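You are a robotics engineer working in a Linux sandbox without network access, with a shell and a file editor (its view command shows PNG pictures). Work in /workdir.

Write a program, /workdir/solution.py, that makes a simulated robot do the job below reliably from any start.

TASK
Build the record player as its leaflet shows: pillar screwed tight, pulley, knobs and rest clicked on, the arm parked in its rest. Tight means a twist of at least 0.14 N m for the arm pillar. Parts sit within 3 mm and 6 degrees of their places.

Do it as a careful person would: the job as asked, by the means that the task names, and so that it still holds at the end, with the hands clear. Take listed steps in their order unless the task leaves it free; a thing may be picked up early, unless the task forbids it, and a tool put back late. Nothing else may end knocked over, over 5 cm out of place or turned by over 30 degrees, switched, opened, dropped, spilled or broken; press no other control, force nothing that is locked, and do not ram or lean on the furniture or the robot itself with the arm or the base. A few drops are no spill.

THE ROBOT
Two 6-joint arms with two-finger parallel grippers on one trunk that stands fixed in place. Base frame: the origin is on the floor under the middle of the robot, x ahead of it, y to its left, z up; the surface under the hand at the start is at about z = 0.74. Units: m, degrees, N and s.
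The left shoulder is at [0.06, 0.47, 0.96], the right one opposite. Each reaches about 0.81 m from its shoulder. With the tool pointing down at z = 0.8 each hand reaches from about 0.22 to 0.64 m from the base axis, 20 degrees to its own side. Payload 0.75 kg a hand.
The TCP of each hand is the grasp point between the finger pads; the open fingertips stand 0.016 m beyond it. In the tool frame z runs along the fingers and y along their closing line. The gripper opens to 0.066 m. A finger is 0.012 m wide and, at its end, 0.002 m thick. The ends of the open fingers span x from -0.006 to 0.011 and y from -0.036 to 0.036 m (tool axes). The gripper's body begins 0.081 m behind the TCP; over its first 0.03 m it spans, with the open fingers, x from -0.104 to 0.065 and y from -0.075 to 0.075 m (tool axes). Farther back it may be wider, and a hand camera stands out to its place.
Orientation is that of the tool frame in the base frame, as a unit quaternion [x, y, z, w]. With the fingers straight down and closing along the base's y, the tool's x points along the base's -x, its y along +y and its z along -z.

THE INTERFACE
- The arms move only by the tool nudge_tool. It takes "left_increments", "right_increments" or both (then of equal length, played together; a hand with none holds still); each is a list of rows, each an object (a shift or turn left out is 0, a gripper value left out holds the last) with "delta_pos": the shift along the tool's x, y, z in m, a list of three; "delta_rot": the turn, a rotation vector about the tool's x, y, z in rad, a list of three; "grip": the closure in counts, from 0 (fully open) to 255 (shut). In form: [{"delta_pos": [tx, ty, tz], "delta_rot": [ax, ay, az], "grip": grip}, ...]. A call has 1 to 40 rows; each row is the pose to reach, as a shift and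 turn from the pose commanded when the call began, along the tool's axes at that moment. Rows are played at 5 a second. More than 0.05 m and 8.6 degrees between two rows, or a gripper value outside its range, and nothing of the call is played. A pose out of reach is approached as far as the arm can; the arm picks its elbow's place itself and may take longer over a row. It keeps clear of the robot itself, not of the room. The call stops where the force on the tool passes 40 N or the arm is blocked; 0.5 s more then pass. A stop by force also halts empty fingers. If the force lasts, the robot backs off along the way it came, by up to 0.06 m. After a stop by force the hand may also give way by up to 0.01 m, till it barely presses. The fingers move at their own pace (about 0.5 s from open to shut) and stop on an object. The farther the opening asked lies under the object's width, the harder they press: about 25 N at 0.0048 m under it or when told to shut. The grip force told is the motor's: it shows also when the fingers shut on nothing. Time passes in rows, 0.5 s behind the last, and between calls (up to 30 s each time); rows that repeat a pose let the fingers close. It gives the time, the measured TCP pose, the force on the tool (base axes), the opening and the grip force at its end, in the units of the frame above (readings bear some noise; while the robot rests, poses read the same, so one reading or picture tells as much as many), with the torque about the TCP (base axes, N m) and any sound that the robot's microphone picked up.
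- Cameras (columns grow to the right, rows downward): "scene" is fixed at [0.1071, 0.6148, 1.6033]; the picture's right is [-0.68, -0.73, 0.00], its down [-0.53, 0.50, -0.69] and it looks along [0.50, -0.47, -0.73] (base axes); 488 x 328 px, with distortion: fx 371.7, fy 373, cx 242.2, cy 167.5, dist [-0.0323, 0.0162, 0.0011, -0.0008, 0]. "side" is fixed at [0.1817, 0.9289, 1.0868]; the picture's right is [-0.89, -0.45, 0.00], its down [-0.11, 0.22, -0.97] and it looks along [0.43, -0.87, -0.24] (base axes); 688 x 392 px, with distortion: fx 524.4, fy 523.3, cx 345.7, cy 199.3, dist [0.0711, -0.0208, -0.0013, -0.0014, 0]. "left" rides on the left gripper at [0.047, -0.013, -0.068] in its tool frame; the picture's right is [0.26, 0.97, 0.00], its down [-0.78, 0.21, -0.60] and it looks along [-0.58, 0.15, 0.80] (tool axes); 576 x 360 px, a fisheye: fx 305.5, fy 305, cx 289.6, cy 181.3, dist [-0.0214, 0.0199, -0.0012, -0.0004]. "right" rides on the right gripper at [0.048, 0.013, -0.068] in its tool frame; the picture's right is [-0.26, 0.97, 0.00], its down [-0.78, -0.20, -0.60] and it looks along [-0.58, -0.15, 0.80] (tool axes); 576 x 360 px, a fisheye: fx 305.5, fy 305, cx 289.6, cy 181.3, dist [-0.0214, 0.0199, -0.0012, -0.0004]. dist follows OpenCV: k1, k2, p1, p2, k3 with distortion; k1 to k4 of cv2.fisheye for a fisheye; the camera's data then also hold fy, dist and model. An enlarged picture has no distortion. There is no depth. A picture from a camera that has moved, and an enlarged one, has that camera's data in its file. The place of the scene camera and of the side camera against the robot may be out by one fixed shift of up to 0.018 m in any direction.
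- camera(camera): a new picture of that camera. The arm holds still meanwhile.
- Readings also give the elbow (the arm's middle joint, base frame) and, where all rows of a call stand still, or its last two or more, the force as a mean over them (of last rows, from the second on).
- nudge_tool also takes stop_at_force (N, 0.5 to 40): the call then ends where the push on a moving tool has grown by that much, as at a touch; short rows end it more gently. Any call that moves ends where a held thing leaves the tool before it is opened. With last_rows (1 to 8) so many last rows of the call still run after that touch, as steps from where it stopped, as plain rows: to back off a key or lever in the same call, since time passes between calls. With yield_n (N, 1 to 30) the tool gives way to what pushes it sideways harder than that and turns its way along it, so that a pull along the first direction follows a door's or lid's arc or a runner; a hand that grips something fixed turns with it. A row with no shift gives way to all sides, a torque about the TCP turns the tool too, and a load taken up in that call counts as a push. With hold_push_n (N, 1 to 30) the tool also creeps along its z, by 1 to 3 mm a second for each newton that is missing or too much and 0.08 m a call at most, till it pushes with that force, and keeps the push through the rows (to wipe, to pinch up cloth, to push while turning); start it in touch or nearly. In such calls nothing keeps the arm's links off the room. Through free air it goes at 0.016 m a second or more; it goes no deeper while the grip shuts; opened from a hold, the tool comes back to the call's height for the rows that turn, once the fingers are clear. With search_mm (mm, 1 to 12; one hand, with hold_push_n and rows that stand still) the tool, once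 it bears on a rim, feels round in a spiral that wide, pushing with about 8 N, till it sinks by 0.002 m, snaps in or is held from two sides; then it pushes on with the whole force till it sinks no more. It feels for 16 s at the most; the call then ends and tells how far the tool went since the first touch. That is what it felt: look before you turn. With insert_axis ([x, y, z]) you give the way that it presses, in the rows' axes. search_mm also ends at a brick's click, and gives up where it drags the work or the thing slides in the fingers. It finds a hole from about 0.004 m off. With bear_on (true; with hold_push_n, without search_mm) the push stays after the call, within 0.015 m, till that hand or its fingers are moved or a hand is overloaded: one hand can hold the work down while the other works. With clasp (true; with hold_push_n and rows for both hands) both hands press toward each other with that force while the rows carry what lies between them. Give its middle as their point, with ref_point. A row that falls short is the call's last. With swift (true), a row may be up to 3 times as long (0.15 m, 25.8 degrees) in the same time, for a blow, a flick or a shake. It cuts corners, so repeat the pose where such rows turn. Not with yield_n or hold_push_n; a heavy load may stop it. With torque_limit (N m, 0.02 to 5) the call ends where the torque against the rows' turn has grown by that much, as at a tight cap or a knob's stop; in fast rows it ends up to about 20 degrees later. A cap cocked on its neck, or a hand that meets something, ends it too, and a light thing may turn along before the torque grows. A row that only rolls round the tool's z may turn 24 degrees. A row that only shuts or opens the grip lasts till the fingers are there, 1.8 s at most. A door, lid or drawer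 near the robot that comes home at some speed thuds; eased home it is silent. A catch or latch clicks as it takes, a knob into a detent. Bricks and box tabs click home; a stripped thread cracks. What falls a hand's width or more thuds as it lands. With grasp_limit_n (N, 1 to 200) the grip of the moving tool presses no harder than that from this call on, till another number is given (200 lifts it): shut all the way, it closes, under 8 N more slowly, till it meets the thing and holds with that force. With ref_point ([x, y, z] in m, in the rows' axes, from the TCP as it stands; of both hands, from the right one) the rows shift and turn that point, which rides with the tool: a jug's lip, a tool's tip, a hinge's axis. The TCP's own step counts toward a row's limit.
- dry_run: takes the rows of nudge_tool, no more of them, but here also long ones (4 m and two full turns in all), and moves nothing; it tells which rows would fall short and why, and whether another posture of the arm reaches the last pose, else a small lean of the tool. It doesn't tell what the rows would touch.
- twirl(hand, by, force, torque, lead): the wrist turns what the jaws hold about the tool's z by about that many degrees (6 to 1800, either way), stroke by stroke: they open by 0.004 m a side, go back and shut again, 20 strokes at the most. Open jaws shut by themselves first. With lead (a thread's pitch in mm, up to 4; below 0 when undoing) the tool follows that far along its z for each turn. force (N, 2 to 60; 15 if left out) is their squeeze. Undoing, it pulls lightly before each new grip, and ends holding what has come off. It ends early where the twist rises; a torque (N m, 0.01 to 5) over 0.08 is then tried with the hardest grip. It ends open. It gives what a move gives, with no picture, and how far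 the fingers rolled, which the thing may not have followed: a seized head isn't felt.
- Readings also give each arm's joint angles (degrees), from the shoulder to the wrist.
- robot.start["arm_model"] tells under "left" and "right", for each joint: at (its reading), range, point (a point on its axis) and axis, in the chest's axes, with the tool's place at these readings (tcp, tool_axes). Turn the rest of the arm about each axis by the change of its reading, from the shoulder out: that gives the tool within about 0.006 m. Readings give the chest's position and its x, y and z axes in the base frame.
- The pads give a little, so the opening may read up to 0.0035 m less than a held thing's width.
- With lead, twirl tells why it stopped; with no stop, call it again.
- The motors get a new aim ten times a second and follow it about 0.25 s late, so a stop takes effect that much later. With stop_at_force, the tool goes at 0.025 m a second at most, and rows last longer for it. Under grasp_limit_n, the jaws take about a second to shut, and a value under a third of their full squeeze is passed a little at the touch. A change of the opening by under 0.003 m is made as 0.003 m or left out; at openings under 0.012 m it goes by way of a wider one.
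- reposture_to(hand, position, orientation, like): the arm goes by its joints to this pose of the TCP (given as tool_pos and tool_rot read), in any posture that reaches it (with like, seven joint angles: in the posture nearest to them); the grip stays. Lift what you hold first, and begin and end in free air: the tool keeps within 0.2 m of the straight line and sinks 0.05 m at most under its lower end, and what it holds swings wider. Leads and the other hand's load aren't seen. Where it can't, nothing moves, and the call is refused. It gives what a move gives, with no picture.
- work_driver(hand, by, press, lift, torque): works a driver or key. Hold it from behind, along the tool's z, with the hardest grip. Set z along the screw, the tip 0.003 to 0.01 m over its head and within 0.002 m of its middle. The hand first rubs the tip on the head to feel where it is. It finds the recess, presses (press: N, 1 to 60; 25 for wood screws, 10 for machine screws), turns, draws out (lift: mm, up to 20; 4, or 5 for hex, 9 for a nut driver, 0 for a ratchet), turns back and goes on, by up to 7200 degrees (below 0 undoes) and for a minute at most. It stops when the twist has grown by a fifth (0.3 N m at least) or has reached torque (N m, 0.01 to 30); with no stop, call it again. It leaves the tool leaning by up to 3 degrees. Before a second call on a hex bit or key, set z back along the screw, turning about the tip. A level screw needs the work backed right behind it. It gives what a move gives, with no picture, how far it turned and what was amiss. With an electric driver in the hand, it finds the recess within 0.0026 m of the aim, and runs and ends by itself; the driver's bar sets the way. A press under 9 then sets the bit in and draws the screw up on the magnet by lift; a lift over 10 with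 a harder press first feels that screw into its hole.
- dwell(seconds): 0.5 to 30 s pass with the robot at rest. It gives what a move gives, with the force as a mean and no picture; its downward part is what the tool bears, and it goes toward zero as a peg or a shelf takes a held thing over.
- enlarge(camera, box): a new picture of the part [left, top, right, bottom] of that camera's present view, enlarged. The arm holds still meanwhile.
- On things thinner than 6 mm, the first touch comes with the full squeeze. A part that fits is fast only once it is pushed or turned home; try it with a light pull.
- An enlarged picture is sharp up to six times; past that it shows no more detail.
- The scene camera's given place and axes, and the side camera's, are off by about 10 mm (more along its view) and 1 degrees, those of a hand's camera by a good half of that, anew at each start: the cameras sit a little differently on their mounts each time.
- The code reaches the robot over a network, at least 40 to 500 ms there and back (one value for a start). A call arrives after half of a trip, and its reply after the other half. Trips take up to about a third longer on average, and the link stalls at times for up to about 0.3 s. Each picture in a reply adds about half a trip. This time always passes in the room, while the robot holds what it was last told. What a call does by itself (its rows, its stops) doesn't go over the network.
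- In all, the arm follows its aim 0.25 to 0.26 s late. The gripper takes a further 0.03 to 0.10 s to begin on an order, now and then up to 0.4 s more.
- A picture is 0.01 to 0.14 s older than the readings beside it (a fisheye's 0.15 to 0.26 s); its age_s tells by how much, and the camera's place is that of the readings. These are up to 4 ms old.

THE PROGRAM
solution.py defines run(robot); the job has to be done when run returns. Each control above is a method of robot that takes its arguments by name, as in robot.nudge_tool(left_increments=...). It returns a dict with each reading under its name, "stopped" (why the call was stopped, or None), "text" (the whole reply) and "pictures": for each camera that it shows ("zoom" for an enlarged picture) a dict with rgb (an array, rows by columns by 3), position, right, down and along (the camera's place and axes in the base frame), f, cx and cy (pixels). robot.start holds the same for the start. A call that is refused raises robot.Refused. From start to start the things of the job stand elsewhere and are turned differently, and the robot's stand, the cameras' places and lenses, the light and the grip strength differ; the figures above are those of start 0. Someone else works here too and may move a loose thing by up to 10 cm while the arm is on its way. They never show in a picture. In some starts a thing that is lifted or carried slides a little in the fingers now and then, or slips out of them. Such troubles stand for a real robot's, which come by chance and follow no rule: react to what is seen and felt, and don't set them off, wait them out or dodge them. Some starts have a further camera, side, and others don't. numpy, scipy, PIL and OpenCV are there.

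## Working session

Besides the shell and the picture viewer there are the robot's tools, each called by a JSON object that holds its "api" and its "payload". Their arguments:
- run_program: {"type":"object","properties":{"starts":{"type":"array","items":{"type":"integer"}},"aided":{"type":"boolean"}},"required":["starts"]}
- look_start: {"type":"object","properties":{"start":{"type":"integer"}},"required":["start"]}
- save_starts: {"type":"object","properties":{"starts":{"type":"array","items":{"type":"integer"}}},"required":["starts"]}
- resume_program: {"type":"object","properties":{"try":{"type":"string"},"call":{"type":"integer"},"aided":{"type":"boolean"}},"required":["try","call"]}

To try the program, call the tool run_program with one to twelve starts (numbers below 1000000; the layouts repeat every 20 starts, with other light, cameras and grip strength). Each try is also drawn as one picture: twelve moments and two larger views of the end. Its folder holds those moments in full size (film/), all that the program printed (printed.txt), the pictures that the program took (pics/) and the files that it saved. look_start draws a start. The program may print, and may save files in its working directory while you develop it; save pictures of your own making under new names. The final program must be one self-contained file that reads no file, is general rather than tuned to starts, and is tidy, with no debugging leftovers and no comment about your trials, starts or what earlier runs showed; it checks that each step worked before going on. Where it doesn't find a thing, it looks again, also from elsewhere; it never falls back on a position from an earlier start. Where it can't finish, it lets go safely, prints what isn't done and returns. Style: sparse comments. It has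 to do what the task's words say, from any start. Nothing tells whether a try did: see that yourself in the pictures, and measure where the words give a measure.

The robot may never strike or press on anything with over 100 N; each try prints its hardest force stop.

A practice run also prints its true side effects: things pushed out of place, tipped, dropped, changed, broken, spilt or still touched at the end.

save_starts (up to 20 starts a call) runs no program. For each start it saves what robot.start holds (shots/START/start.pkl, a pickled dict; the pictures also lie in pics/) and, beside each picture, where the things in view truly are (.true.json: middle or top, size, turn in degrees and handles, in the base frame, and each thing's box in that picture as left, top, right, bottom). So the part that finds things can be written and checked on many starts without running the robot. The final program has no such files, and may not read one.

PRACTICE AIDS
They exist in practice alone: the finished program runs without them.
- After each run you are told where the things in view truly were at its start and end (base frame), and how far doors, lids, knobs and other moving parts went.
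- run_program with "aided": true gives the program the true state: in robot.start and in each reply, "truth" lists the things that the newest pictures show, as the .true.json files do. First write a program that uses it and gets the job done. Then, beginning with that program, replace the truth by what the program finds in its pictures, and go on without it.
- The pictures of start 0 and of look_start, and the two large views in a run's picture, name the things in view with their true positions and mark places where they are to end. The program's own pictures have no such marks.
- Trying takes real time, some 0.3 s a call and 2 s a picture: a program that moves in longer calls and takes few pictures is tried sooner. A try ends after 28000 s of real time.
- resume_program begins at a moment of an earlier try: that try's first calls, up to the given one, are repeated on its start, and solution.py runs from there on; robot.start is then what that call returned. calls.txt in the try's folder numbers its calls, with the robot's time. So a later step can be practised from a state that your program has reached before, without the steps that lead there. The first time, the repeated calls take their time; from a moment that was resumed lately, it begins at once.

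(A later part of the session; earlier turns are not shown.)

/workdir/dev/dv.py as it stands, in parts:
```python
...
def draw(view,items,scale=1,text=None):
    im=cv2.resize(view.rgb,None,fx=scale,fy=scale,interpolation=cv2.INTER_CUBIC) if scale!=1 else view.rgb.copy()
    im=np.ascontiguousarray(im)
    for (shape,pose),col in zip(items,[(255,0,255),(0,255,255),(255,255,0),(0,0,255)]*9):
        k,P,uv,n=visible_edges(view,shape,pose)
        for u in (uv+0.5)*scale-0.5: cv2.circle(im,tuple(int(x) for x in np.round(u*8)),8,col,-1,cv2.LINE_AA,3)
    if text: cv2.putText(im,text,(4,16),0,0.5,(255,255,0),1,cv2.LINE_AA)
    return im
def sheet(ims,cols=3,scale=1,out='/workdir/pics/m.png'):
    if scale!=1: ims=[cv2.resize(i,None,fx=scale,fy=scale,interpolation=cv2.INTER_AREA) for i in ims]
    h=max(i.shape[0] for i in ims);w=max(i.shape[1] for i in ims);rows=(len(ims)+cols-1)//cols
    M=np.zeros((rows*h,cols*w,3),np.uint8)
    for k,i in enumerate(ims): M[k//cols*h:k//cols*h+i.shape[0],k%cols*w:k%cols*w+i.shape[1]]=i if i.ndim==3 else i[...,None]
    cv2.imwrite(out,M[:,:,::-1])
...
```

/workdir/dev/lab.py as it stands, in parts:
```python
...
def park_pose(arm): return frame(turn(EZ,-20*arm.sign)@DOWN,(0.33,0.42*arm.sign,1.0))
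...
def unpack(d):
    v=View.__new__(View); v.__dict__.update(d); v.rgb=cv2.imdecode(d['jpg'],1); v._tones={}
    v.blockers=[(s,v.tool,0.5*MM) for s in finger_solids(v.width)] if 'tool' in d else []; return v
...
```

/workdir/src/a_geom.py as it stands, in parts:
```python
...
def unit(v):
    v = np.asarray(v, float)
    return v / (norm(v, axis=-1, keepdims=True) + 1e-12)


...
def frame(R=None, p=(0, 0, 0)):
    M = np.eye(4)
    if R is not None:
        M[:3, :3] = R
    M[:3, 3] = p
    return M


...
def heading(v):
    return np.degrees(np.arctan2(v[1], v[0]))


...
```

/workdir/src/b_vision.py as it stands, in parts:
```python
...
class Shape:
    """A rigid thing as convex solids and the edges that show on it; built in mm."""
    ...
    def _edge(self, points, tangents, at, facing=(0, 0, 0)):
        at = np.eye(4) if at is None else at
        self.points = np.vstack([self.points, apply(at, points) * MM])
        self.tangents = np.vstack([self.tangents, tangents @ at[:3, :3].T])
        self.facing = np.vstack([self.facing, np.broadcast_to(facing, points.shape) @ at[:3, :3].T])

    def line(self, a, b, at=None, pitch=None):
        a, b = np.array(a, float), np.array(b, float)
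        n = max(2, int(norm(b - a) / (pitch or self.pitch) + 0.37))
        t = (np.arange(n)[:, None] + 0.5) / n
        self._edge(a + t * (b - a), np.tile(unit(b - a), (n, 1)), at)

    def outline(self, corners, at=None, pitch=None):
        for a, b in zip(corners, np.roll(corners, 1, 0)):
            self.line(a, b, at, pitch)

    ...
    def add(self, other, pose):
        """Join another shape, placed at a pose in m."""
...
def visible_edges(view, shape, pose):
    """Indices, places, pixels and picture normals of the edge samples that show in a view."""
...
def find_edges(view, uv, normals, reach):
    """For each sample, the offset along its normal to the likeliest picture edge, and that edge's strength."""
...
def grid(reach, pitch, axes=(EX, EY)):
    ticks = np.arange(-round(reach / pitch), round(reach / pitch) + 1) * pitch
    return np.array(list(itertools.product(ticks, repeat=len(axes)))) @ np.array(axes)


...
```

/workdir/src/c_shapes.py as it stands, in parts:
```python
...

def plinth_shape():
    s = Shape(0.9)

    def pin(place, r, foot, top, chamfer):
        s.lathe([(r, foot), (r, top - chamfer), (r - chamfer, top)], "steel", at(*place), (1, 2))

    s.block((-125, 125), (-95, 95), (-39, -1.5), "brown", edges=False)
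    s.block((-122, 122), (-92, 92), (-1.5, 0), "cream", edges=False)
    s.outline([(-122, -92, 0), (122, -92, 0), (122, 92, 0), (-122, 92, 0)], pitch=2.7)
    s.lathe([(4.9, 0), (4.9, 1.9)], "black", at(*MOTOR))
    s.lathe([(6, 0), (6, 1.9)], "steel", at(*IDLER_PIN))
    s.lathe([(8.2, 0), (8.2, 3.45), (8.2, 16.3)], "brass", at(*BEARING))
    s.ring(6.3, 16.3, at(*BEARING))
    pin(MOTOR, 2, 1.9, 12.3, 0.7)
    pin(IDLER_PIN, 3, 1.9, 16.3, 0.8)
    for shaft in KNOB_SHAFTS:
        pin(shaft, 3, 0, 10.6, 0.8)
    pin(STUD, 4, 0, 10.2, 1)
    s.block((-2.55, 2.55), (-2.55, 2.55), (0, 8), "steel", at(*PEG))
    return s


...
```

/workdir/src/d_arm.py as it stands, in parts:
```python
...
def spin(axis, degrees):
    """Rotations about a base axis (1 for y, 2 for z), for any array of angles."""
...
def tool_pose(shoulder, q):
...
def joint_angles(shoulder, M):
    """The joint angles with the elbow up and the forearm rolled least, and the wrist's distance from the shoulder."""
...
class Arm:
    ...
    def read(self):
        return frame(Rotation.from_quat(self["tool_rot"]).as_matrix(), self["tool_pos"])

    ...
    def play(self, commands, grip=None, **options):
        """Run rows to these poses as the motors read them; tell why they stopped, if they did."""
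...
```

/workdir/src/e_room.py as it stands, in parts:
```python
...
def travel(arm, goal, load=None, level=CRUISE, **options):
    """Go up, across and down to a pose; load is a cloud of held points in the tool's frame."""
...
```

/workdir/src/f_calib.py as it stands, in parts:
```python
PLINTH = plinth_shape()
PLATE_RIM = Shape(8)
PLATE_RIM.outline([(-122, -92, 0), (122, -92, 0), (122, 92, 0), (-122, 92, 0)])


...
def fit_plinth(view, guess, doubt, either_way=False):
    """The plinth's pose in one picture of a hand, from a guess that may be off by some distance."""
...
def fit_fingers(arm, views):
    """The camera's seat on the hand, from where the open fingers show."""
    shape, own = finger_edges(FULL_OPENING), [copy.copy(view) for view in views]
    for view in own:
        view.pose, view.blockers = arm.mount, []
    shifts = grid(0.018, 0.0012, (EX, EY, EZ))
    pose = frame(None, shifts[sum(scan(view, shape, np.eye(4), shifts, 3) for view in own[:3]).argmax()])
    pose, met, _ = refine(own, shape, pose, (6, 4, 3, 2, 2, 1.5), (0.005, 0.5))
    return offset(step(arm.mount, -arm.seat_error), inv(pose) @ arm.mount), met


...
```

View /workdir/pics/m.png

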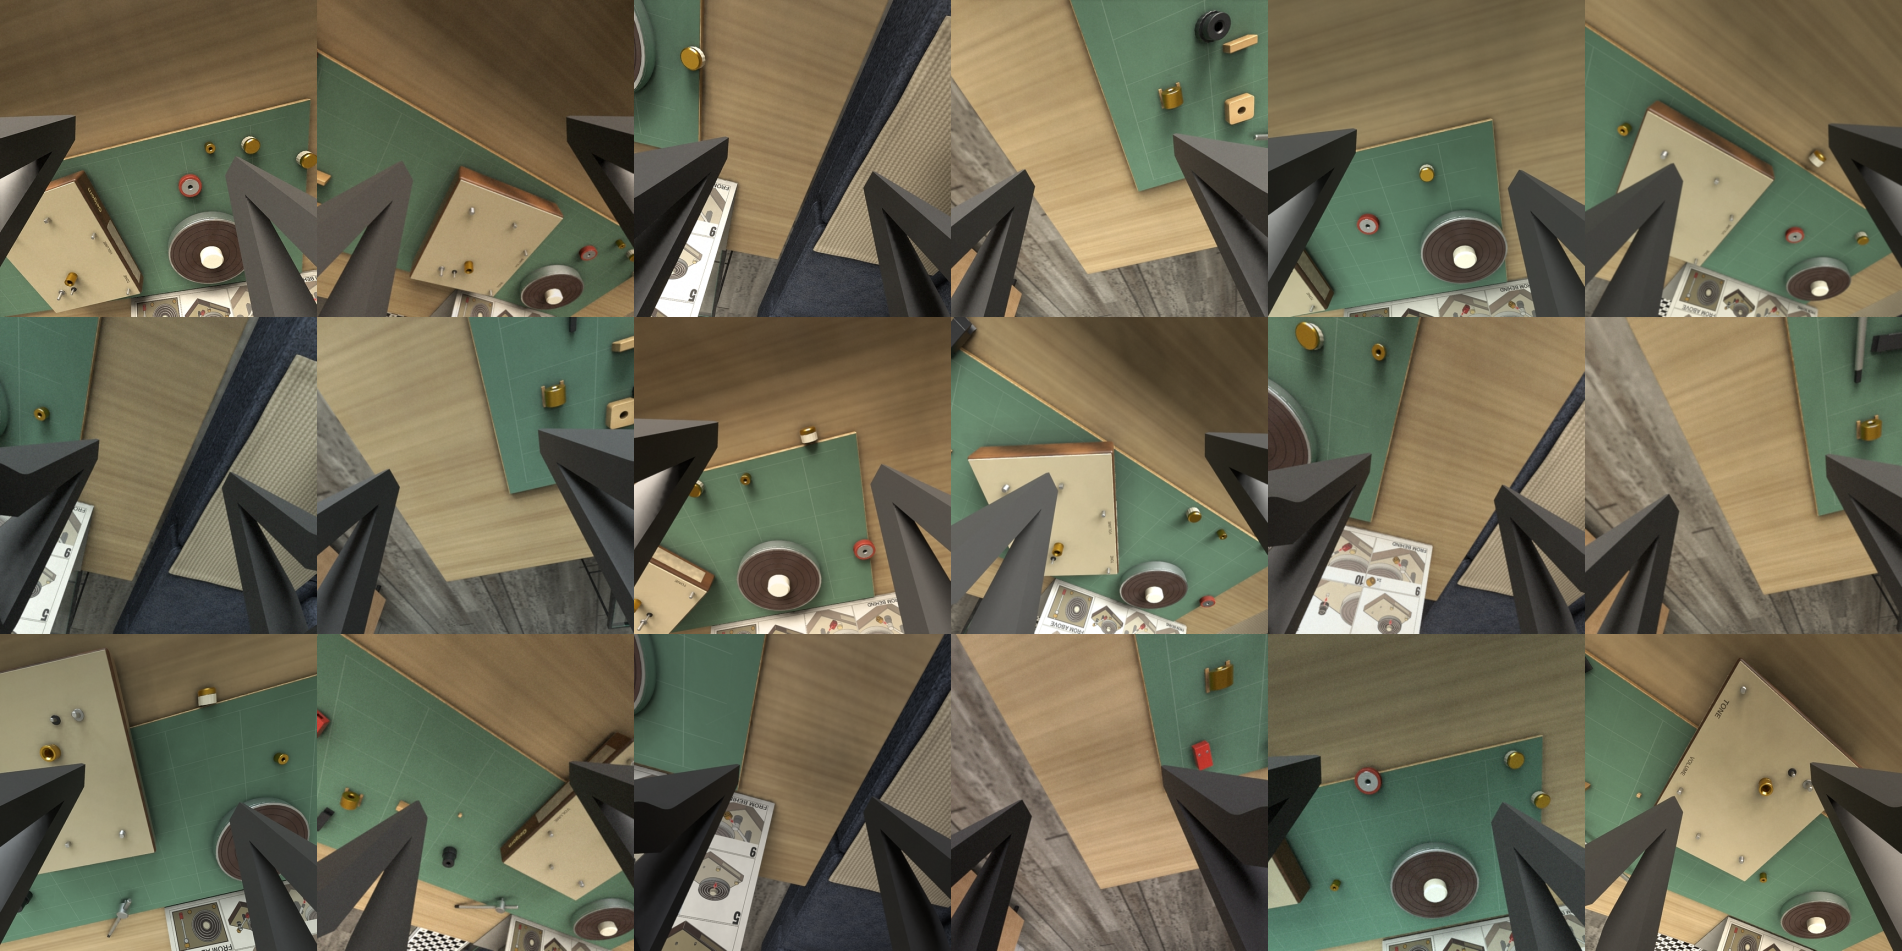

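```bash
cd /workdir; head -5 runs/007_start21/calls.txt; ls runs/007_start21 runs/007_start21/pics | head -20; du -sh runs; df -h /workdir | tail -1
cat > solution.py <<'EOF'
exec(open('/workdir/dev/lab.py').read())
def run(robot):
    R=dict(robot.start); A={s:Arm(robot,s,R) for s in('left','right')}; out=[]
    for a,poses in ((A['left'],[(0.42,0.2,0.95,0,0),(0.58,0.1,0.95,30,40)]),(A['right'],[(0.45,-0.15,0.95,0,70),(0.4,-0.4,0.95,10,0)])):
        for x,y,z,tilt,yaw in poses:
            p=np.array([x,y,z]); M=frame(spin(2,heading(p-a.shoulder))@spin(1,-tilt)@spin(2,yaw)@DOWN,p)
            travel(a,M); q0=joint_angles(a.shoulder,M)[0]; sg=np.array([1,-1,1,1,1,1])*np.array([1,1,1,2,2,2])
            for d in [-1.5,0,0.1,0.2,0.3,0.2,0.1,0,-0.1,-0.2,-0.3,-0.4,-0.6,-0.8,-1,-0.8,-0.6,-0.4,-0.2,0,0,0]:
                C=tool_pose(a.shoulder,q0+d*sg); a.play([C]*2); out.append((a.side,q0,d*sg,joint_angles(a.shoulder,a.read())[0],a['joint angles'],a['force'],a.read()[:3,3]-C[:3,3]))
        travel(a,park_pose(a))
    pickle.dump(out,open('data.pkl','wb'))
EOF
```

```text
1 3.0 s nudge_tool
2 7.1 s nudge_tool
3 7.5 s camera
4 14.0 s nudge_tool
5 14.5 s enlarge
runs/007_start21:
calls.txt
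data.pkl
film
film.png
pics
printed.txt
solution.py

runs/007_start21/pics:
000_left.json
000_left.png
000_right.json
000_right.png
000_scene.json
000_scene.png
000_side.json
000_side.png
004_scene.json
004_scene.png
981M	runs
/dev/vda        252G  2.5G   79G   3% /
```

{"api": "run_program", "payload": {"starts": [10,16], "aided": true}}

```text
start 10: the program ran to its end; ended at 124 s after 94 calls; force stops 0; side effects: none; picture: runs/008_start10/film.png
truly, at the start (base frame, m): player plinth middle [0.483, 0.015, 0.779], turned -91.0 degrees; idler wheel middle [0.445, 0.408, 0.755], turned 88.0 degrees; turntable platter middle [0.576, 0.322, 0.77], turned 21.0 degrees; tone arm middle [0.599, -0.243, 0.764], turned -68.0 degrees; balance weight middle [0.545, -0.335, 0.762], turned -91.0 degrees; pickup head middle [0.411, -0.214, 0.759], turned -78.0 degrees; motor pulley middle [0.606, 0.085, 0.757], turned 34.0 degrees; arm pillar middle [0.463, -0.333, 0.766], turned 68.0 degrees; arm rest middle [0.368, -0.33, 0.757], turned -71.0 degrees; control knob middle [0.405, 0.351, 0.758], turned 163.0 degrees; control knob middle [0.444, 0.169, 0.758], turned 48.0 degrees; green work board middle [0.518, 0.015, 0.754], turned -91.0 degrees
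truly, at the end (base frame, m): player plinth middle [0.483, 0.015, 0.779], turned -91.0 degrees; idler wheel middle [0.445, 0.408, 0.755], turned 88.0 degrees; turntable platter middle [0.576, 0.322, 0.77], turned 21.0 degrees; tone arm middle [0.599, -0.243, 0.764], turned -68.0 degrees; balance weight middle [0.545, -0.335, 0.762], turned -91.0 degrees; pickup head middle [0.411, -0.214, 0.759], turned -78.0 degrees; motor pulley middle [0.606, 0.085, 0.757], turned 34.0 degrees; arm pillar middle [0.463, -0.333, 0.766], turned 68.0 degrees; arm rest middle [0.368, -0.33, 0.757], turned -71.0 degrees; control knob middle [0.405, 0.351, 0.758], turned 163.0 degrees; control knob middle [0.444, 0.169, 0.758], turned 48.0 degrees

start 16: the program ran to its end; ended at 110 s after 94 calls; force stops 0; side effects: none; picture: runs/008_start16/film.png
truly, at the start (base frame, m): player plinth middle [0.489, 0.072, 0.779], turned -91.0 degrees; idler wheel middle [0.43, 0.446, 0.755], turned 119.0 degrees; turntable platter middle [0.579, 0.391, 0.77], turned 144.0 degrees; tone arm middle [0.475, -0.203, 0.766], turned 80.0 degrees; balance weight middle [0.55, -0.279, 0.762], turned -91.0 degrees; pickup head middle [0.469, -0.331, 0.759], turned 156.0 degrees; motor pulley middle [0.385, 0.267, 0.757], turned -129.0 degrees; arm pillar middle [0.605, -0.093, 0.766], turned 39.0 degrees; arm rest middle [0.555, -0.079, 0.757], turned -146.0 degrees; control knob middle [0.363, 0.164, 0.758], turned 48.0 degrees; control knob middle [0.366, 0.336, 0.758], turned 13.0 degrees; green work board middle [0.524, 0.071, 0.754], turned -91.0 degrees; record player kit leaflet middle [0.803, 0.37, 0.873], turned -90.0 degrees
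truly, at the end (base frame, m): player plinth middle [0.489, 0.072, 0.779], turned -91.0 degrees; idler wheel middle [0.43, 0.446, 0.755], turned 119.0 degrees; turntable platter middle [0.579, 0.391, 0.77], turned 144.0 degrees; tone arm middle [0.475, -0.203, 0.766], turned 80.0 degrees; balance weight middle [0.55, -0.279, 0.762], turned -91.0 degrees; pickup head middle [0.469, -0.331, 0.759], turned 156.0 degrees; motor pulley middle [0.385, 0.267, 0.757], turned -129.0 degrees; arm pillar middle [0.605, -0.093, 0.766], turned 39.0 degrees; arm rest middle [0.555, -0.079, 0.757], turned -146.0 degrees; control knob middle [0.363, 0.164, 0.758], turned 48.0 degrees; control knob middle [0.366, 0.336, 0.758], turned 13.0 degrees
```

```bash
cd /workdir; python3 -c "import matplotlib; print(matplotlib.__version__)"; cat > dev/s2.py <<'EOF'
exec(open('/workdir/dev/lab.py').read())
np.set_printoptions(precision=2)
for st in (10,16):
    O=pickle.load(open(f'runs/008_start{st}/data.pkl','rb'))
    for b in range(4):
        B=O[b*22:b*22+22]; L=np.array([o[1]+o[2]-o[3] for o in B])*np.sign(B[2][2])
        up=L[[1,2,3,4,19,20,21]].mean(0); dn=L[[0,13,14]].mean(0)
        print(st,B[0][0],'q',B[0][1].round(0),'f',(up-dn)/2,'mid',(up+dn)/2*np.sign(B[2][2]))
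        if st==10 and b<2:
            for o,l in zip(B,L): print('   %.1f'%o[2][0],l,(o[3]-o[1])*np.sign(B[2][2]),o[5],o[6]*1000)
EOF
python3 dev/s2.py
```

```text
10 left q [-37.  20.  84.   0.  76.   0.] f [0.1  0.57 0.22 0.14 0.27 0.21] mid [-0.14 -0.37 -0.04  0.49 -0.04 -0.2 ]
   -1.5 [-0.14 -0.21 -0.16  0.31 -0.15 -0.34] [-1.36 -1.29 -1.34 -3.31 -2.85 -2.66] [-2.3  1.9 -0.6] [-0.87  0.82  0.92]
   0.0 [-0.24  1.26  0.41  0.63  0.08 -0.14] [ 0.24 -1.26 -0.41 -0.63 -0.08  0.14] [ 3.6 -2.6 -0.7] [ 1.4 -1.4 -7.8]
   0.1 [-0.12  1.08  0.16  0.64  0.18 -0.24] [ 0.22 -0.98 -0.06 -0.44  0.02  0.44] [ 3.4 -2.6 -0.1] [ 0.15 -1.66 -7.68]
   0.2 [-0.11  1.1   0.1   0.88  0.35 -0.14] [ 0.31 -0.9   0.1  -0.48  0.05  0.54] [ 2.6 -2.5 -1.2] [-0.1  -2.52 -8.16]
   0.3 [-0.05  1.1   0.14  0.85  0.07 -0.03] [ 0.35 -0.8   0.16 -0.25  0.53  0.63] [ 2.8 -1.8 -0.1] [-0.94 -2.39 -7.85]
   0.2 [-0.16  0.95  0.01  0.65 -0.15 -0.24] [ 0.36 -0.75  0.19 -0.25  0.55  0.64] [ 1.6  0.  -1.1] [-1.1  -0.32 -7.36]
   0.1 [-0.21  0.84 -0.07  0.41 -0.27 -0.37] [ 0.31 -0.74  0.17 -0.21  0.47  0.57] [ 1.5 -1.  -0.4] [-1.05  1.04 -6.88]
   0.0 [-0.31  0.73 -0.14  0.37 -0.22 -0.25] [ 0.31 -0.73  0.14 -0.37  0.22  0.25] [ 1.1 -0.9  0.3] [-0.6  1.9 -6.4]
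   -0.1 [-0.32  0.61 -0.26  0.25 -0.27 -0.39] [ 0.22 -0.71  0.16 -0.45  0.07  0.19] [ 0.8  0.1 -0.6] [-0.84  2.76 -6.12]
   -0.2 [-0.21  0.5  -0.28  0.09 -0.31 -0.39] [ 0.01 -0.7   0.08 -0.49 -0.09 -0.01] [-1.4  0.3 -0.7] [-1.18  2.63 -5.35]
   -0.3 [-0.2   0.41 -0.18  0.26  0.04 -0.1 ] [-0.1  -0.71 -0.12 -0.86 -0.64 -0.5 ] [ 1.1 -0.8 -0.6] [-0.22  1.09 -4.19]
   -0.4 [-0.07  0.35 -0.25  0.06 -0.16 -0.07] [-0.33 -0.75 -0.15 -0.86 -0.64 -0.73] [ 0.3  0.9 -1. ] [-1.24  1.35 -4.02]
   -0.6 [-0.13  0.08 -0.48  0.29 -0.25 -0.02] [-0.47 -0.68 -0.12 -1.49 -0.95 -1.18] [-1.8  2.1 -0.2] [-2.49  1.98 -3.11]
   -0.8 [-0.23 -0.07 -0.15  0.33 -0.63 -0.53] [-0.57 -0.73 -0.65 -1.93 -0.97 -1.07] [-2.7  2.2 -0.1] [-1.82  2.3  -0.21]
   -1.0 [-0.33 -0.3  -0.48  0.4  -0.15 -0.35] [-0.67 -0.7  -0.52 -2.4  -1.85 -1.65] [-1.4  1.7  0.6] [-1.32  2.62 -0.02]
   -0.8 [-0.07 -0.09 -0.24  0.8   0.23  0.11] [-0.73 -0.71 -0.56 -2.4  -1.83 -1.71] [-0.2  1.3  0.5] [-1.52 -1.5  -0.41]
   -0.6 [-0.    0.12 -0.01  0.58  0.26 -0.07] [-0.6  -0.72 -0.59 -1.78 -1.46 -1.13] [ 0.5  0.1 -0.7] [-0.49 -2.02 -0.91]
   -0.4 [-0.12  0.33  0.07  0.92  0.26 -0.44] [-0.28 -0.73 -0.47 -1.72 -1.06 -0.36] [ 0.4 -1.2  0.3] [-0.34 -2.45 -2.12]
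   -0.2 [-0.01  0.52  0.09  0.68  0.15 -0.08] [-0.19 -0.72 -0.29 -1.08 -0.55 -0.32] [ 1.7 -1.4 -0.7] [-0.68 -2.27 -3.65]
   0.0 [0.06 0.69 0.19 0.56 0.33 0.17] [-0.06 -0.69 -0.19 -0.56 -0.33 -0.17] [ 1.5 -1.9 -1.5] [ 0.1 -3.  -4.5]
   0.0 [0.09 0.68 0.17 0.45 0.3  0.23] [-0.09 -0.68 -0.17 -0.45 -0.3  -0.23] [ 2.2 -2.1 -1.1] [ 0.  -2.8 -4.5]
   0.0 [0.1  0.64 0.1  0.45 0.32 0.24] [-0.1  -0.64 -0.1  -0.45 -0.32 -0.24] [ 2.6 -2.  -0.6] [-0.2 -2.7 -4.5]
10 left q [-35.  40.  55.   0.  55. -40.] f [0.09 0.6  0.1  0.14 0.29 0.17] mid [-0.06 -0.69  0.04  0.52 -0.29  0.02]
   -1.5 [-0.04 -0.21 -0.56  0.24 -0.26 -0.06] [-1.46 -1.29 -0.94 -3.24 -2.74 -2.94] [-3.5  2.6  0.4] [-2.26  1.37 -2.04]
   0.0 [-0.22  1.38  0.09  0.99  0.15 -0.3 ] [ 0.22 -1.38 -0.09 -0.99 -0.15  0.3 ] [ 4.7 -2.8  0.7] [  0.1  -0.5 -14.5]
   0.1 [-0.11  1.41 -0.03  0.7   0.32 -0.02] [ 0.21 -1.31  0.13 -0.5  -0.12  0.22] [ 4.9 -3.1  0.2] [ -0.11  -0.92 -15.37]
   0.2 [ 0.    1.44 -0.05  0.6   0.37  0.18] [ 0.2  -1.24  0.25 -0.2   0.03  0.22] [ 3.7 -2.3 -0.3] [ -0.62  -1.74 -15.75]
   0.3 [ 0.08  1.51 -0.03  0.82  0.37 -0.13] [ 0.22 -1.21  0.33 -0.22  0.23  0.73] [ 5.5 -2.9 -0.4] [ -1.42  -2.96 -16.32]
   0.2 [-0.01  1.42  0.    0.58 -0.39 -0.07] [ 0.21 -1.22  0.2  -0.18  0.79  0.47] [-1.   0.6 -1.1] [ -2.22  -0.34 -16.35]
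   0.1 [-0.12  1.36  0.1   0.37 -0.56 -0.15] [ 0.22 -1.26 -0.   -0.17  0.76  0.35] [ 4.1 -1.5 -0.5] [ -1.31   1.18 -15.37]
   0.0 [-0.21  1.16  0.04  0.57 -0.63 -0.37] [ 0.21 -1.16 -0.04 -0.57  0.63  0.37] [-0.7  0.7 -0.2] [ -1.3   1.8 -13.7]
   -0.1 [-0.33  1.08  0.11  0.75 -0.86 -0.61] [ 0.23 -1.18 -0.21 -0.95  0.66  0.41] [-0.8  1.1 -1.2] [ -1.18   2.71 -12.73]
   -0.2 [-0.11  0.94 -0.01  0.18 -0.47  0.24] [-0.09 -1.14 -0.19 -0.58  0.07 -0.64] [ 1.  -0.2  0.6] [ -0.96   1.62 -11.37]
   -0.3 [-0.18  0.77 -0.23  0.18 -0.15  0.12] [-0.12 -1.07 -0.07 -0.78 -0.45 -0.72] [-0.9  0.3 -0.4] [ -0.34   2.03 -10.41]
   -0.4 [-0.11  0.67 -0.1   0.16 -0.34  0.14] [-0.29 -1.07 -0.3  -0.96 -0.46 -0.94] [-1.7  1.3 -1. ] [-0.81  1.53 -8.75]
   -0.6 [-0.25  0.47 -0.15  0.42 -0.23 -0.2 ] [-0.35 -1.07 -0.45 -1.62 -0.97 -1.  ] [-0.9  0.1 -0.3] [-0.13  2.03 -6.65]
   -0.8 [-0.21  0.34  0.08  0.38 -0.69 -0.12] [-0.59 -1.14 -0.88 -1.98 -0.91 -1.48] [-3.3  3.1 -0.7] [-0.74  2.12 -4.46]
   -1.0 [-0.19  0.14  0.29  0.52 -0.79 -0.25] [-0.81 -1.14 -1.29 -2.52 -1.21 -1.75] [-2.2  2.6 -0.1] [-0.72  1.29 -0.98]
   -0.8 [-0.03  0.3  -0.05  0.7   0.05  0.06] [-0.77 -1.1  -0.75 -2.3  -1.65 -1.66] [-0.3  0.4 -0.1] [-1.04 -1.28 -3.56]
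   -0.6 [ 0.1   0.51  0.16  0.8   0.04 -0.1 ] [-0.7  -1.11 -0.76 -2.   -1.24 -1.1 ] [ 0.6 -1.7  0.1] [-1.53 -3.07 -4.45]
   -0.4 [ 0.02  0.74  0.41  0.96 -0.05 -0.01] [-0.42 -1.14 -0.81 -1.76 -0.75 -0.79] [ 0.8 -0.4 -0.2] [-0.81 -3.07 -5.45]
   -0.2 [ 0.19  0.89 -0.02  0.57 -0.14  0.28] [-0.39 -1.09 -0.18 -0.97 -0.26 -0.68] [-0.6 -0.6 -0.2] [ -2.76  -2.58 -10.27]
   0.0 [ 0.15  1.18  0.43  0.48 -0.52  0.5 ] [-0.15 -1.18 -0.43 -0.48  0.52 -0.5 ] [-0.6  0.7 -0.1] [ -2.1  -2.3 -11.1]
   0.0 [ 0.12  1.14  0.39  0.61 -0.45  0.42] [-0.12 -1.14 -0.39 -0.61  0.45 -0.42] [-0.3  0.4 -1.9] [ -2.   -2.3 -10.8]
   0.0 [ 0.16  1.    0.15  0.46 -0.24  0.64] [-0.16 -1.   -0.15 -0.46  0.24 -0.64] [-0.9  0.7 -1.4] [ -2.2  -2.3 -10.5]
10 right q [ 39.  31.  66.   0.  83. -70.] f [0.04 0.59 0.09 0.18 0.25 0.15] mid [ 0.1  -0.51  0.12 -0.34 -0.19  0.05]
10 right q [ 12.  -5. 117.   0.  57.  -0.] f [0.06 0.49 0.33 0.22 0.12 0.03] mid [ 0.24 -0.08 -0.32 -0.9   0.1   0.6 ]
16 left q [-37.  20.  84.   0.  76.   0.] f [0.04 0.6  0.44 0.32 0.14 0.13] mid [ 0.01 -0.41  0.01 -0.22  0.15  0.15]
16 left q [-35.  40.  55.   0.  55. -40.] f [0.06 0.58 0.19 0.27 0.3  0.16] mid [-0.08 -1.2   0.77 -0.2  -0.64  0.01]
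16 right q [ 39.  31.  66.   0.  83. -70.] f [0.08 0.58 0.42 0.18 0.1  0.1 ] mid [ 0.14 -0.06 -0.42 -0.36  0.17  0.12]
16 right q [ 12.  -5. 117.   0.  57.  -0.] f [0.14 0.47 0.35 0.11 0.24 0.17] mid [ 0.39  0.03 -0.46 -1.22  0.21  0.85]Traceback (most recent call last):
  File "<string>", line 1, in <module>
    import matplotlib; print(matplotlib.__version__)
    ^^^^^^^^^^^^^^^^^
ModuleNotFoundError: No module named 'matplotlib'
```

```bash
cd /workdir; cat dev/pm.py | sed -n 1,83p | cut -c1-220 | grep -n "truepose" -A14 | head -40; cat runs/008_start10/calls.txt | head -3; cat > dev/s3.py <<'EOF'
exec(open('/workdir/dev/lab.py').read())
ims=[]
for st in (21,23,25,27):
    D=pickle.load(open(f'runs/007_start{st}/data.pkl','rb'))
    S=[unpack(v) for t,s,v in D['log'] if t=='cal']
    for k in (0,2,7):
        v=S[k]; M,met=fit_plinth(v,D['plinth'],0.03); ims.append(draw(v,[(PLINTH,M)],1,'%d %d %.2f'%(st,k,met)))
sheet(ims,4,0.85)
EOF
python3 dev/s3.py
```

```text
53:def truepose(layout,name,shape,near=None,R0=None):
54-    T=[t for f in glob.glob(f'/workdir/shots/{layout}/pics/*.true.json') for t in json.load(open(f))['things'] if t['name']==name]
55-    return T[0] if near is None else min(T,key=lambda t:norm(np.array(t['centre'][:2])-near))
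56-def centred(shape,R,c):
57-    P=shape.corners; return frame(R,np.array(c)-R@((P.min(0)+P.max(0))/2))
58-def locate(v,shape,Ms):
59-    best=(None,-9)
60-    for M in Ms:
61-        d=norm(M[:3,3]-v.pose[:3,3]); px=d/v.focal[0]
62-        for dz in (0.9,0.95,1,1.05,1.1):
63-            N=shifted(M,(M[:3,3]-v.pose[:3,3])*(dz-1))
64-            g=grid(0.028,max(6*px,0.0008),v.pose[:3,:2].T); sc=scan(v,shape,N,g,6)
65-            if sc.max()>best[1]: best=(shifted(N,g[sc.argmax()]),sc.max())
66-    return msfit(v,shape,best[0],n=4,sp=0.001,sr=3,reaches=(14,10,8,6,4,3,2),sig=(0.01,0.06))
67-JOBS=dict(pulley=('004_start6',6,'motor pulley',(29,30)),idler=('004_start6',6,'idler wheel',(31,)),knob=('004_start6',6,'control knob',(32,33,34)),platter=('004_start6',6,'turntable platter',(27,28)),
--
75:        V=[V[i] for i in idx]; t=truepose(lay,name,sh,np.array([0.59,0.565]) if n=='knob' else None)
76-        Rs=[turn(EZ,t['yaw'])]
77-        if t['tilt']>45: Rs=[turn(EZ,a)@turn(EY,t['tilt']) for a in ({'rest':(-20,-10,0,10,20,160,170,180,190,200),'pillar':(170,180,190,200,210,220)}.get(n,(0,90,180,270))+np.array(0))+{'rest':t['yaw']}.get(n,0)]
78-        elif n in('head','arm'): Rs+=[turn(EZ,t['yaw']+180)]
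79-        r=[locate(v,sh,[centred(sh,R,t['centre']) for R in Rs]) for v in V]; print(n,[round(x[1],2) for x in r])
80-        par,P=bundle(build,PAR[n],[k for k in PAR[n] if k!=FIX[n]],V,[x[0] for x in r],reaches=(10,8,6,6,4,4,3,3,2),sig=0.5)
81-        pickle.dump((par,P),open(f'pm_{n}.pkl','wb'))
82-        ims+=[draw(v,[(build(par),M)]) for v,M in zip(V,P)]
83-    sheet([(255*(i/255.)**0.7).astype(np.uint8) for i in ims],cols=4,scale=0.7)
1 2.9 s nudge_tool
2 4.0 s nudge_tool
3 5.3 s nudge_tool
```

View /workdir/pics/m.png

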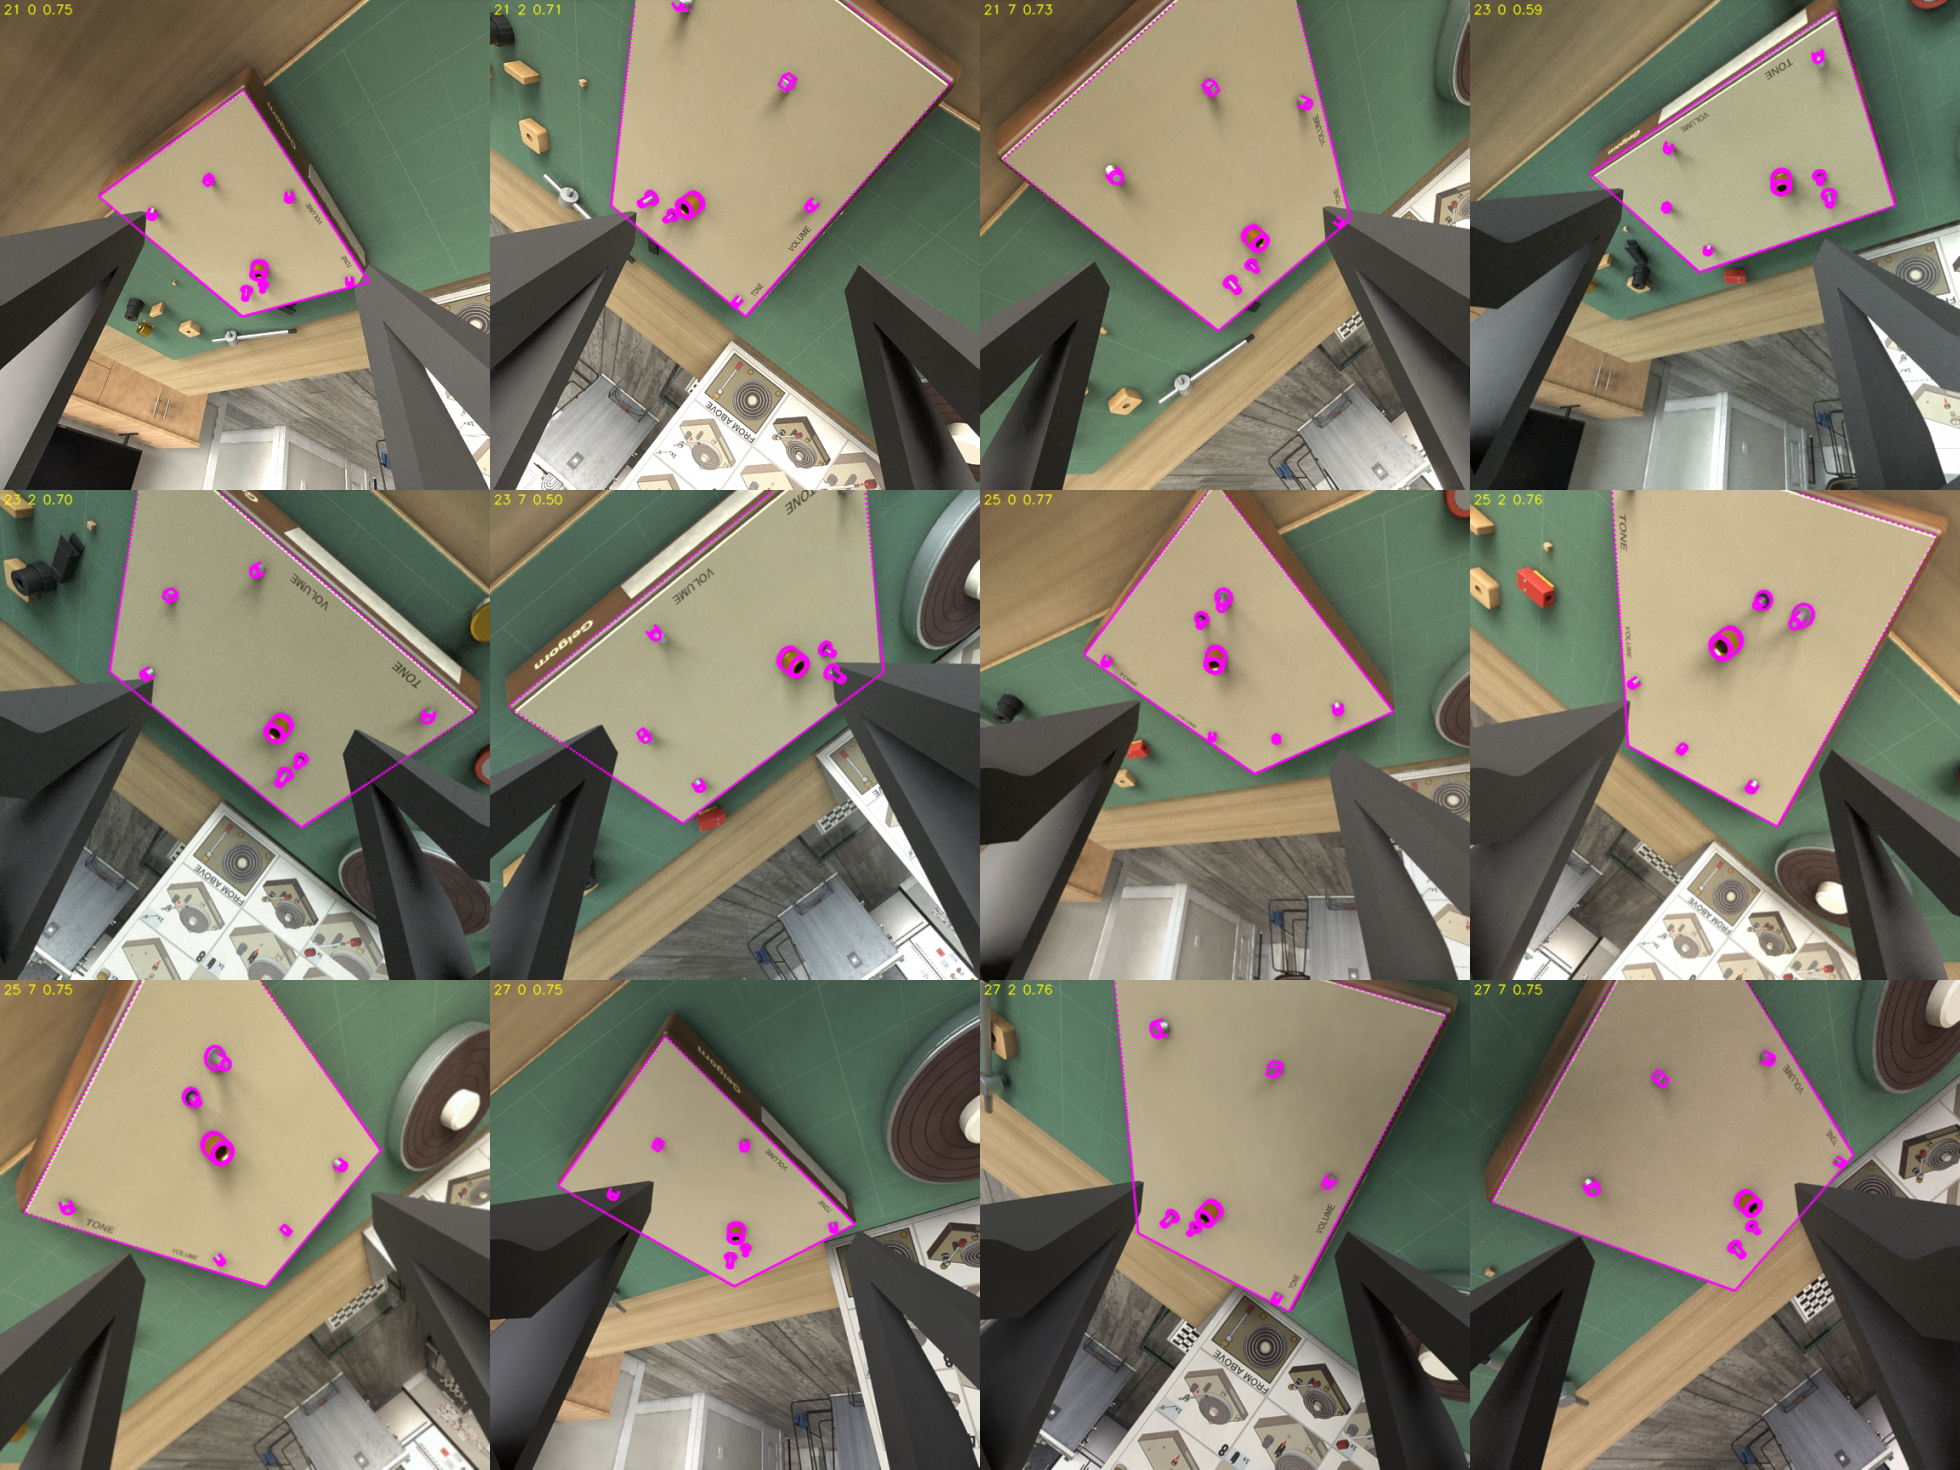

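```bash
cd /workdir; python3 - <<'EOF'
import re
s=open('src/b_vision.py').read()
s=s.replace('''    def line(self, a, b, at=None, pitch=None):
        a, b = np.array(a, float), np.array(b, float)
        n = max(2, int(norm(b - a) / (pitch or self.pitch) + 0.37))
        t = (np.arange(n)[:, None] + 0.5) / n
        self._edge(a + t * (b - a), np.tile(unit(b - a), (n, 1)), at)
''','''    def line(self, a, b, at=None, pitch=None, facing=(0, 0, 0)):
        a, b = np.array(a, float), np.array(b, float)
        n = max(2, int(norm(b - a) / (pitch or self.pitch) + 0.37))
        t = (np.arange(n)[:, None] + 0.5) / n
        self._edge(a + t * (b - a), np.tile(unit(b - a), (n, 1)), at, facing)
''')
open('src/b_vision.py','w').write(s)
s=open('src/c_shapes.py').read()
s=s.replace('''def plinth_shape():
    s = Shape(0.9)
''','''def plate_rim(pitch):
    """The outline of the plinth's top plate: its lower edge on the near sides, its upper edge on the far ones."""
    s, corners = Shape(pitch), np.array([(-122, -92, 0), (122, -92, 0), (122, 92, 0), (-122, 92, 0)])
    for a, b in zip(corners, np.roll(corners, 1, 0)):
        s.line(a, b, facing=-(a + b))
        s.line(a - 1.5 * EZ, b - 1.5 * EZ, facing=a + b)
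    return s


def plinth_shape():
    s = Shape(0.9).add(plate_rim(2.7), np.eye(4))
''').replace('''    s.outline([(-122, -92, 0), (122, -92, 0), (122, 92, 0), (-122, 92, 0)], pitch=2.7)
''','')
open('src/c_shapes.py','w').write(s)
s=open('src/f_calib.py').read()
s=s.replace('''PLATE_RIM = Shape(8)
PLATE_RIM.outline([(-122, -92, 0), (122, -92, 0), (122, 92, 0), (-122, 92, 0)])
''','''PLATE_RIM = plate_rim(8)
''').replace("shifts = grid(0.018, 0.0012, (EX, EY, EZ))","shifts = grid(0.024, 0.0016, (EX, EY, EZ))")
open('src/f_calib.py','w').write(s)
EOF
cat > dev/s4.py <<'EOF'
exec(open('/workdir/dev/lab.py').read())
for st in range(21,29):
    D=pickle.load(open(f'runs/007_start{st}/data.pkl','rb'))
    S=[unpack(v) for t,s,v in D['log'] if t=='cal']; t0=time.time()
    print(st,' '.join('%.2f'%fit_plinth(v,D['plinth'],0.03)[1] for v in S),time.time()-t0)
EOF
python3 dev/s4.py
```

```text
21 0.75 0.74 0.77 0.65 0.62 0.76 0.69 0.73 0.76 0.74 0.75 0.73 2.0547311305999756
22 0.80 0.76 0.78 0.78 0.77 0.73 0.71 0.68 0.68 0.69 0.72 0.67 1.7645857334136963
23 0.59 0.76 0.51 0.47 0.70 0.50 0.54 0.67 0.79 0.74 0.48 0.44 1.8318915367126465
24 0.78 0.74 0.75 0.78 0.81 0.74 0.78 0.68 0.75 0.77 0.78 0.77 1.6700153350830078
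25 0.77 0.74 0.75 0.73 0.73 0.74 0.56 0.75 0.52 0.63 0.68 0.72 1.6900088787078857
26 0.82 0.82 0.82 0.75 0.81 0.80 0.76 0.72 0.73 0.74 0.77 0.77 1.787160873413086
27 0.75 0.73 0.77 0.80 0.54 0.73 0.80 0.76 0.59 0.76 0.71 0.77 1.8339598178863525
28 0.81 0.78 0.82 0.78 0.78 0.81 0.52 0.79 0.80 0.79 0.73 0.79 1.7200736999511719
```

```bash
cd /workdir; cat > dev/s3.py <<'EOF'
exec(open('/workdir/dev/lab.py').read())
ims=[]
for st,k in ((23,2),(23,10),(25,8),(27,4),(28,6),(23,3)):
    D=pickle.load(open(f'runs/007_start{st}/data.pkl','rb'))
    S=[unpack(v) for t,s,v in D['log'] if t=='cal']
    v=S[k]; M,met=fit_plinth(v,D['plinth'],0.03); 
    im=v.rgb.copy(); _,P,uv,n=visible_edges(v,PLINTH,M); d,w=find_edges(v,uv,n,2)
    im=cv2.resize(im,None,fx=1.15,fy=1.15,interpolation=cv2.INTER_CUBIC)
    for u,dd,ww in list(zip(uv,d,w))[::3]: cv2.circle(im,tuple(int(x) for x in np.round(((u+0.5)*1.15-0.5)*8)),8,(0,0,255) if abs(dd)<1 and ww>0.5 else (255,0,0),-1,cv2.LINE_AA,3)
    ims.append(im)
sheet(ims,3)
EOF
python3 dev/s3.py
```

```text
(no output)
```

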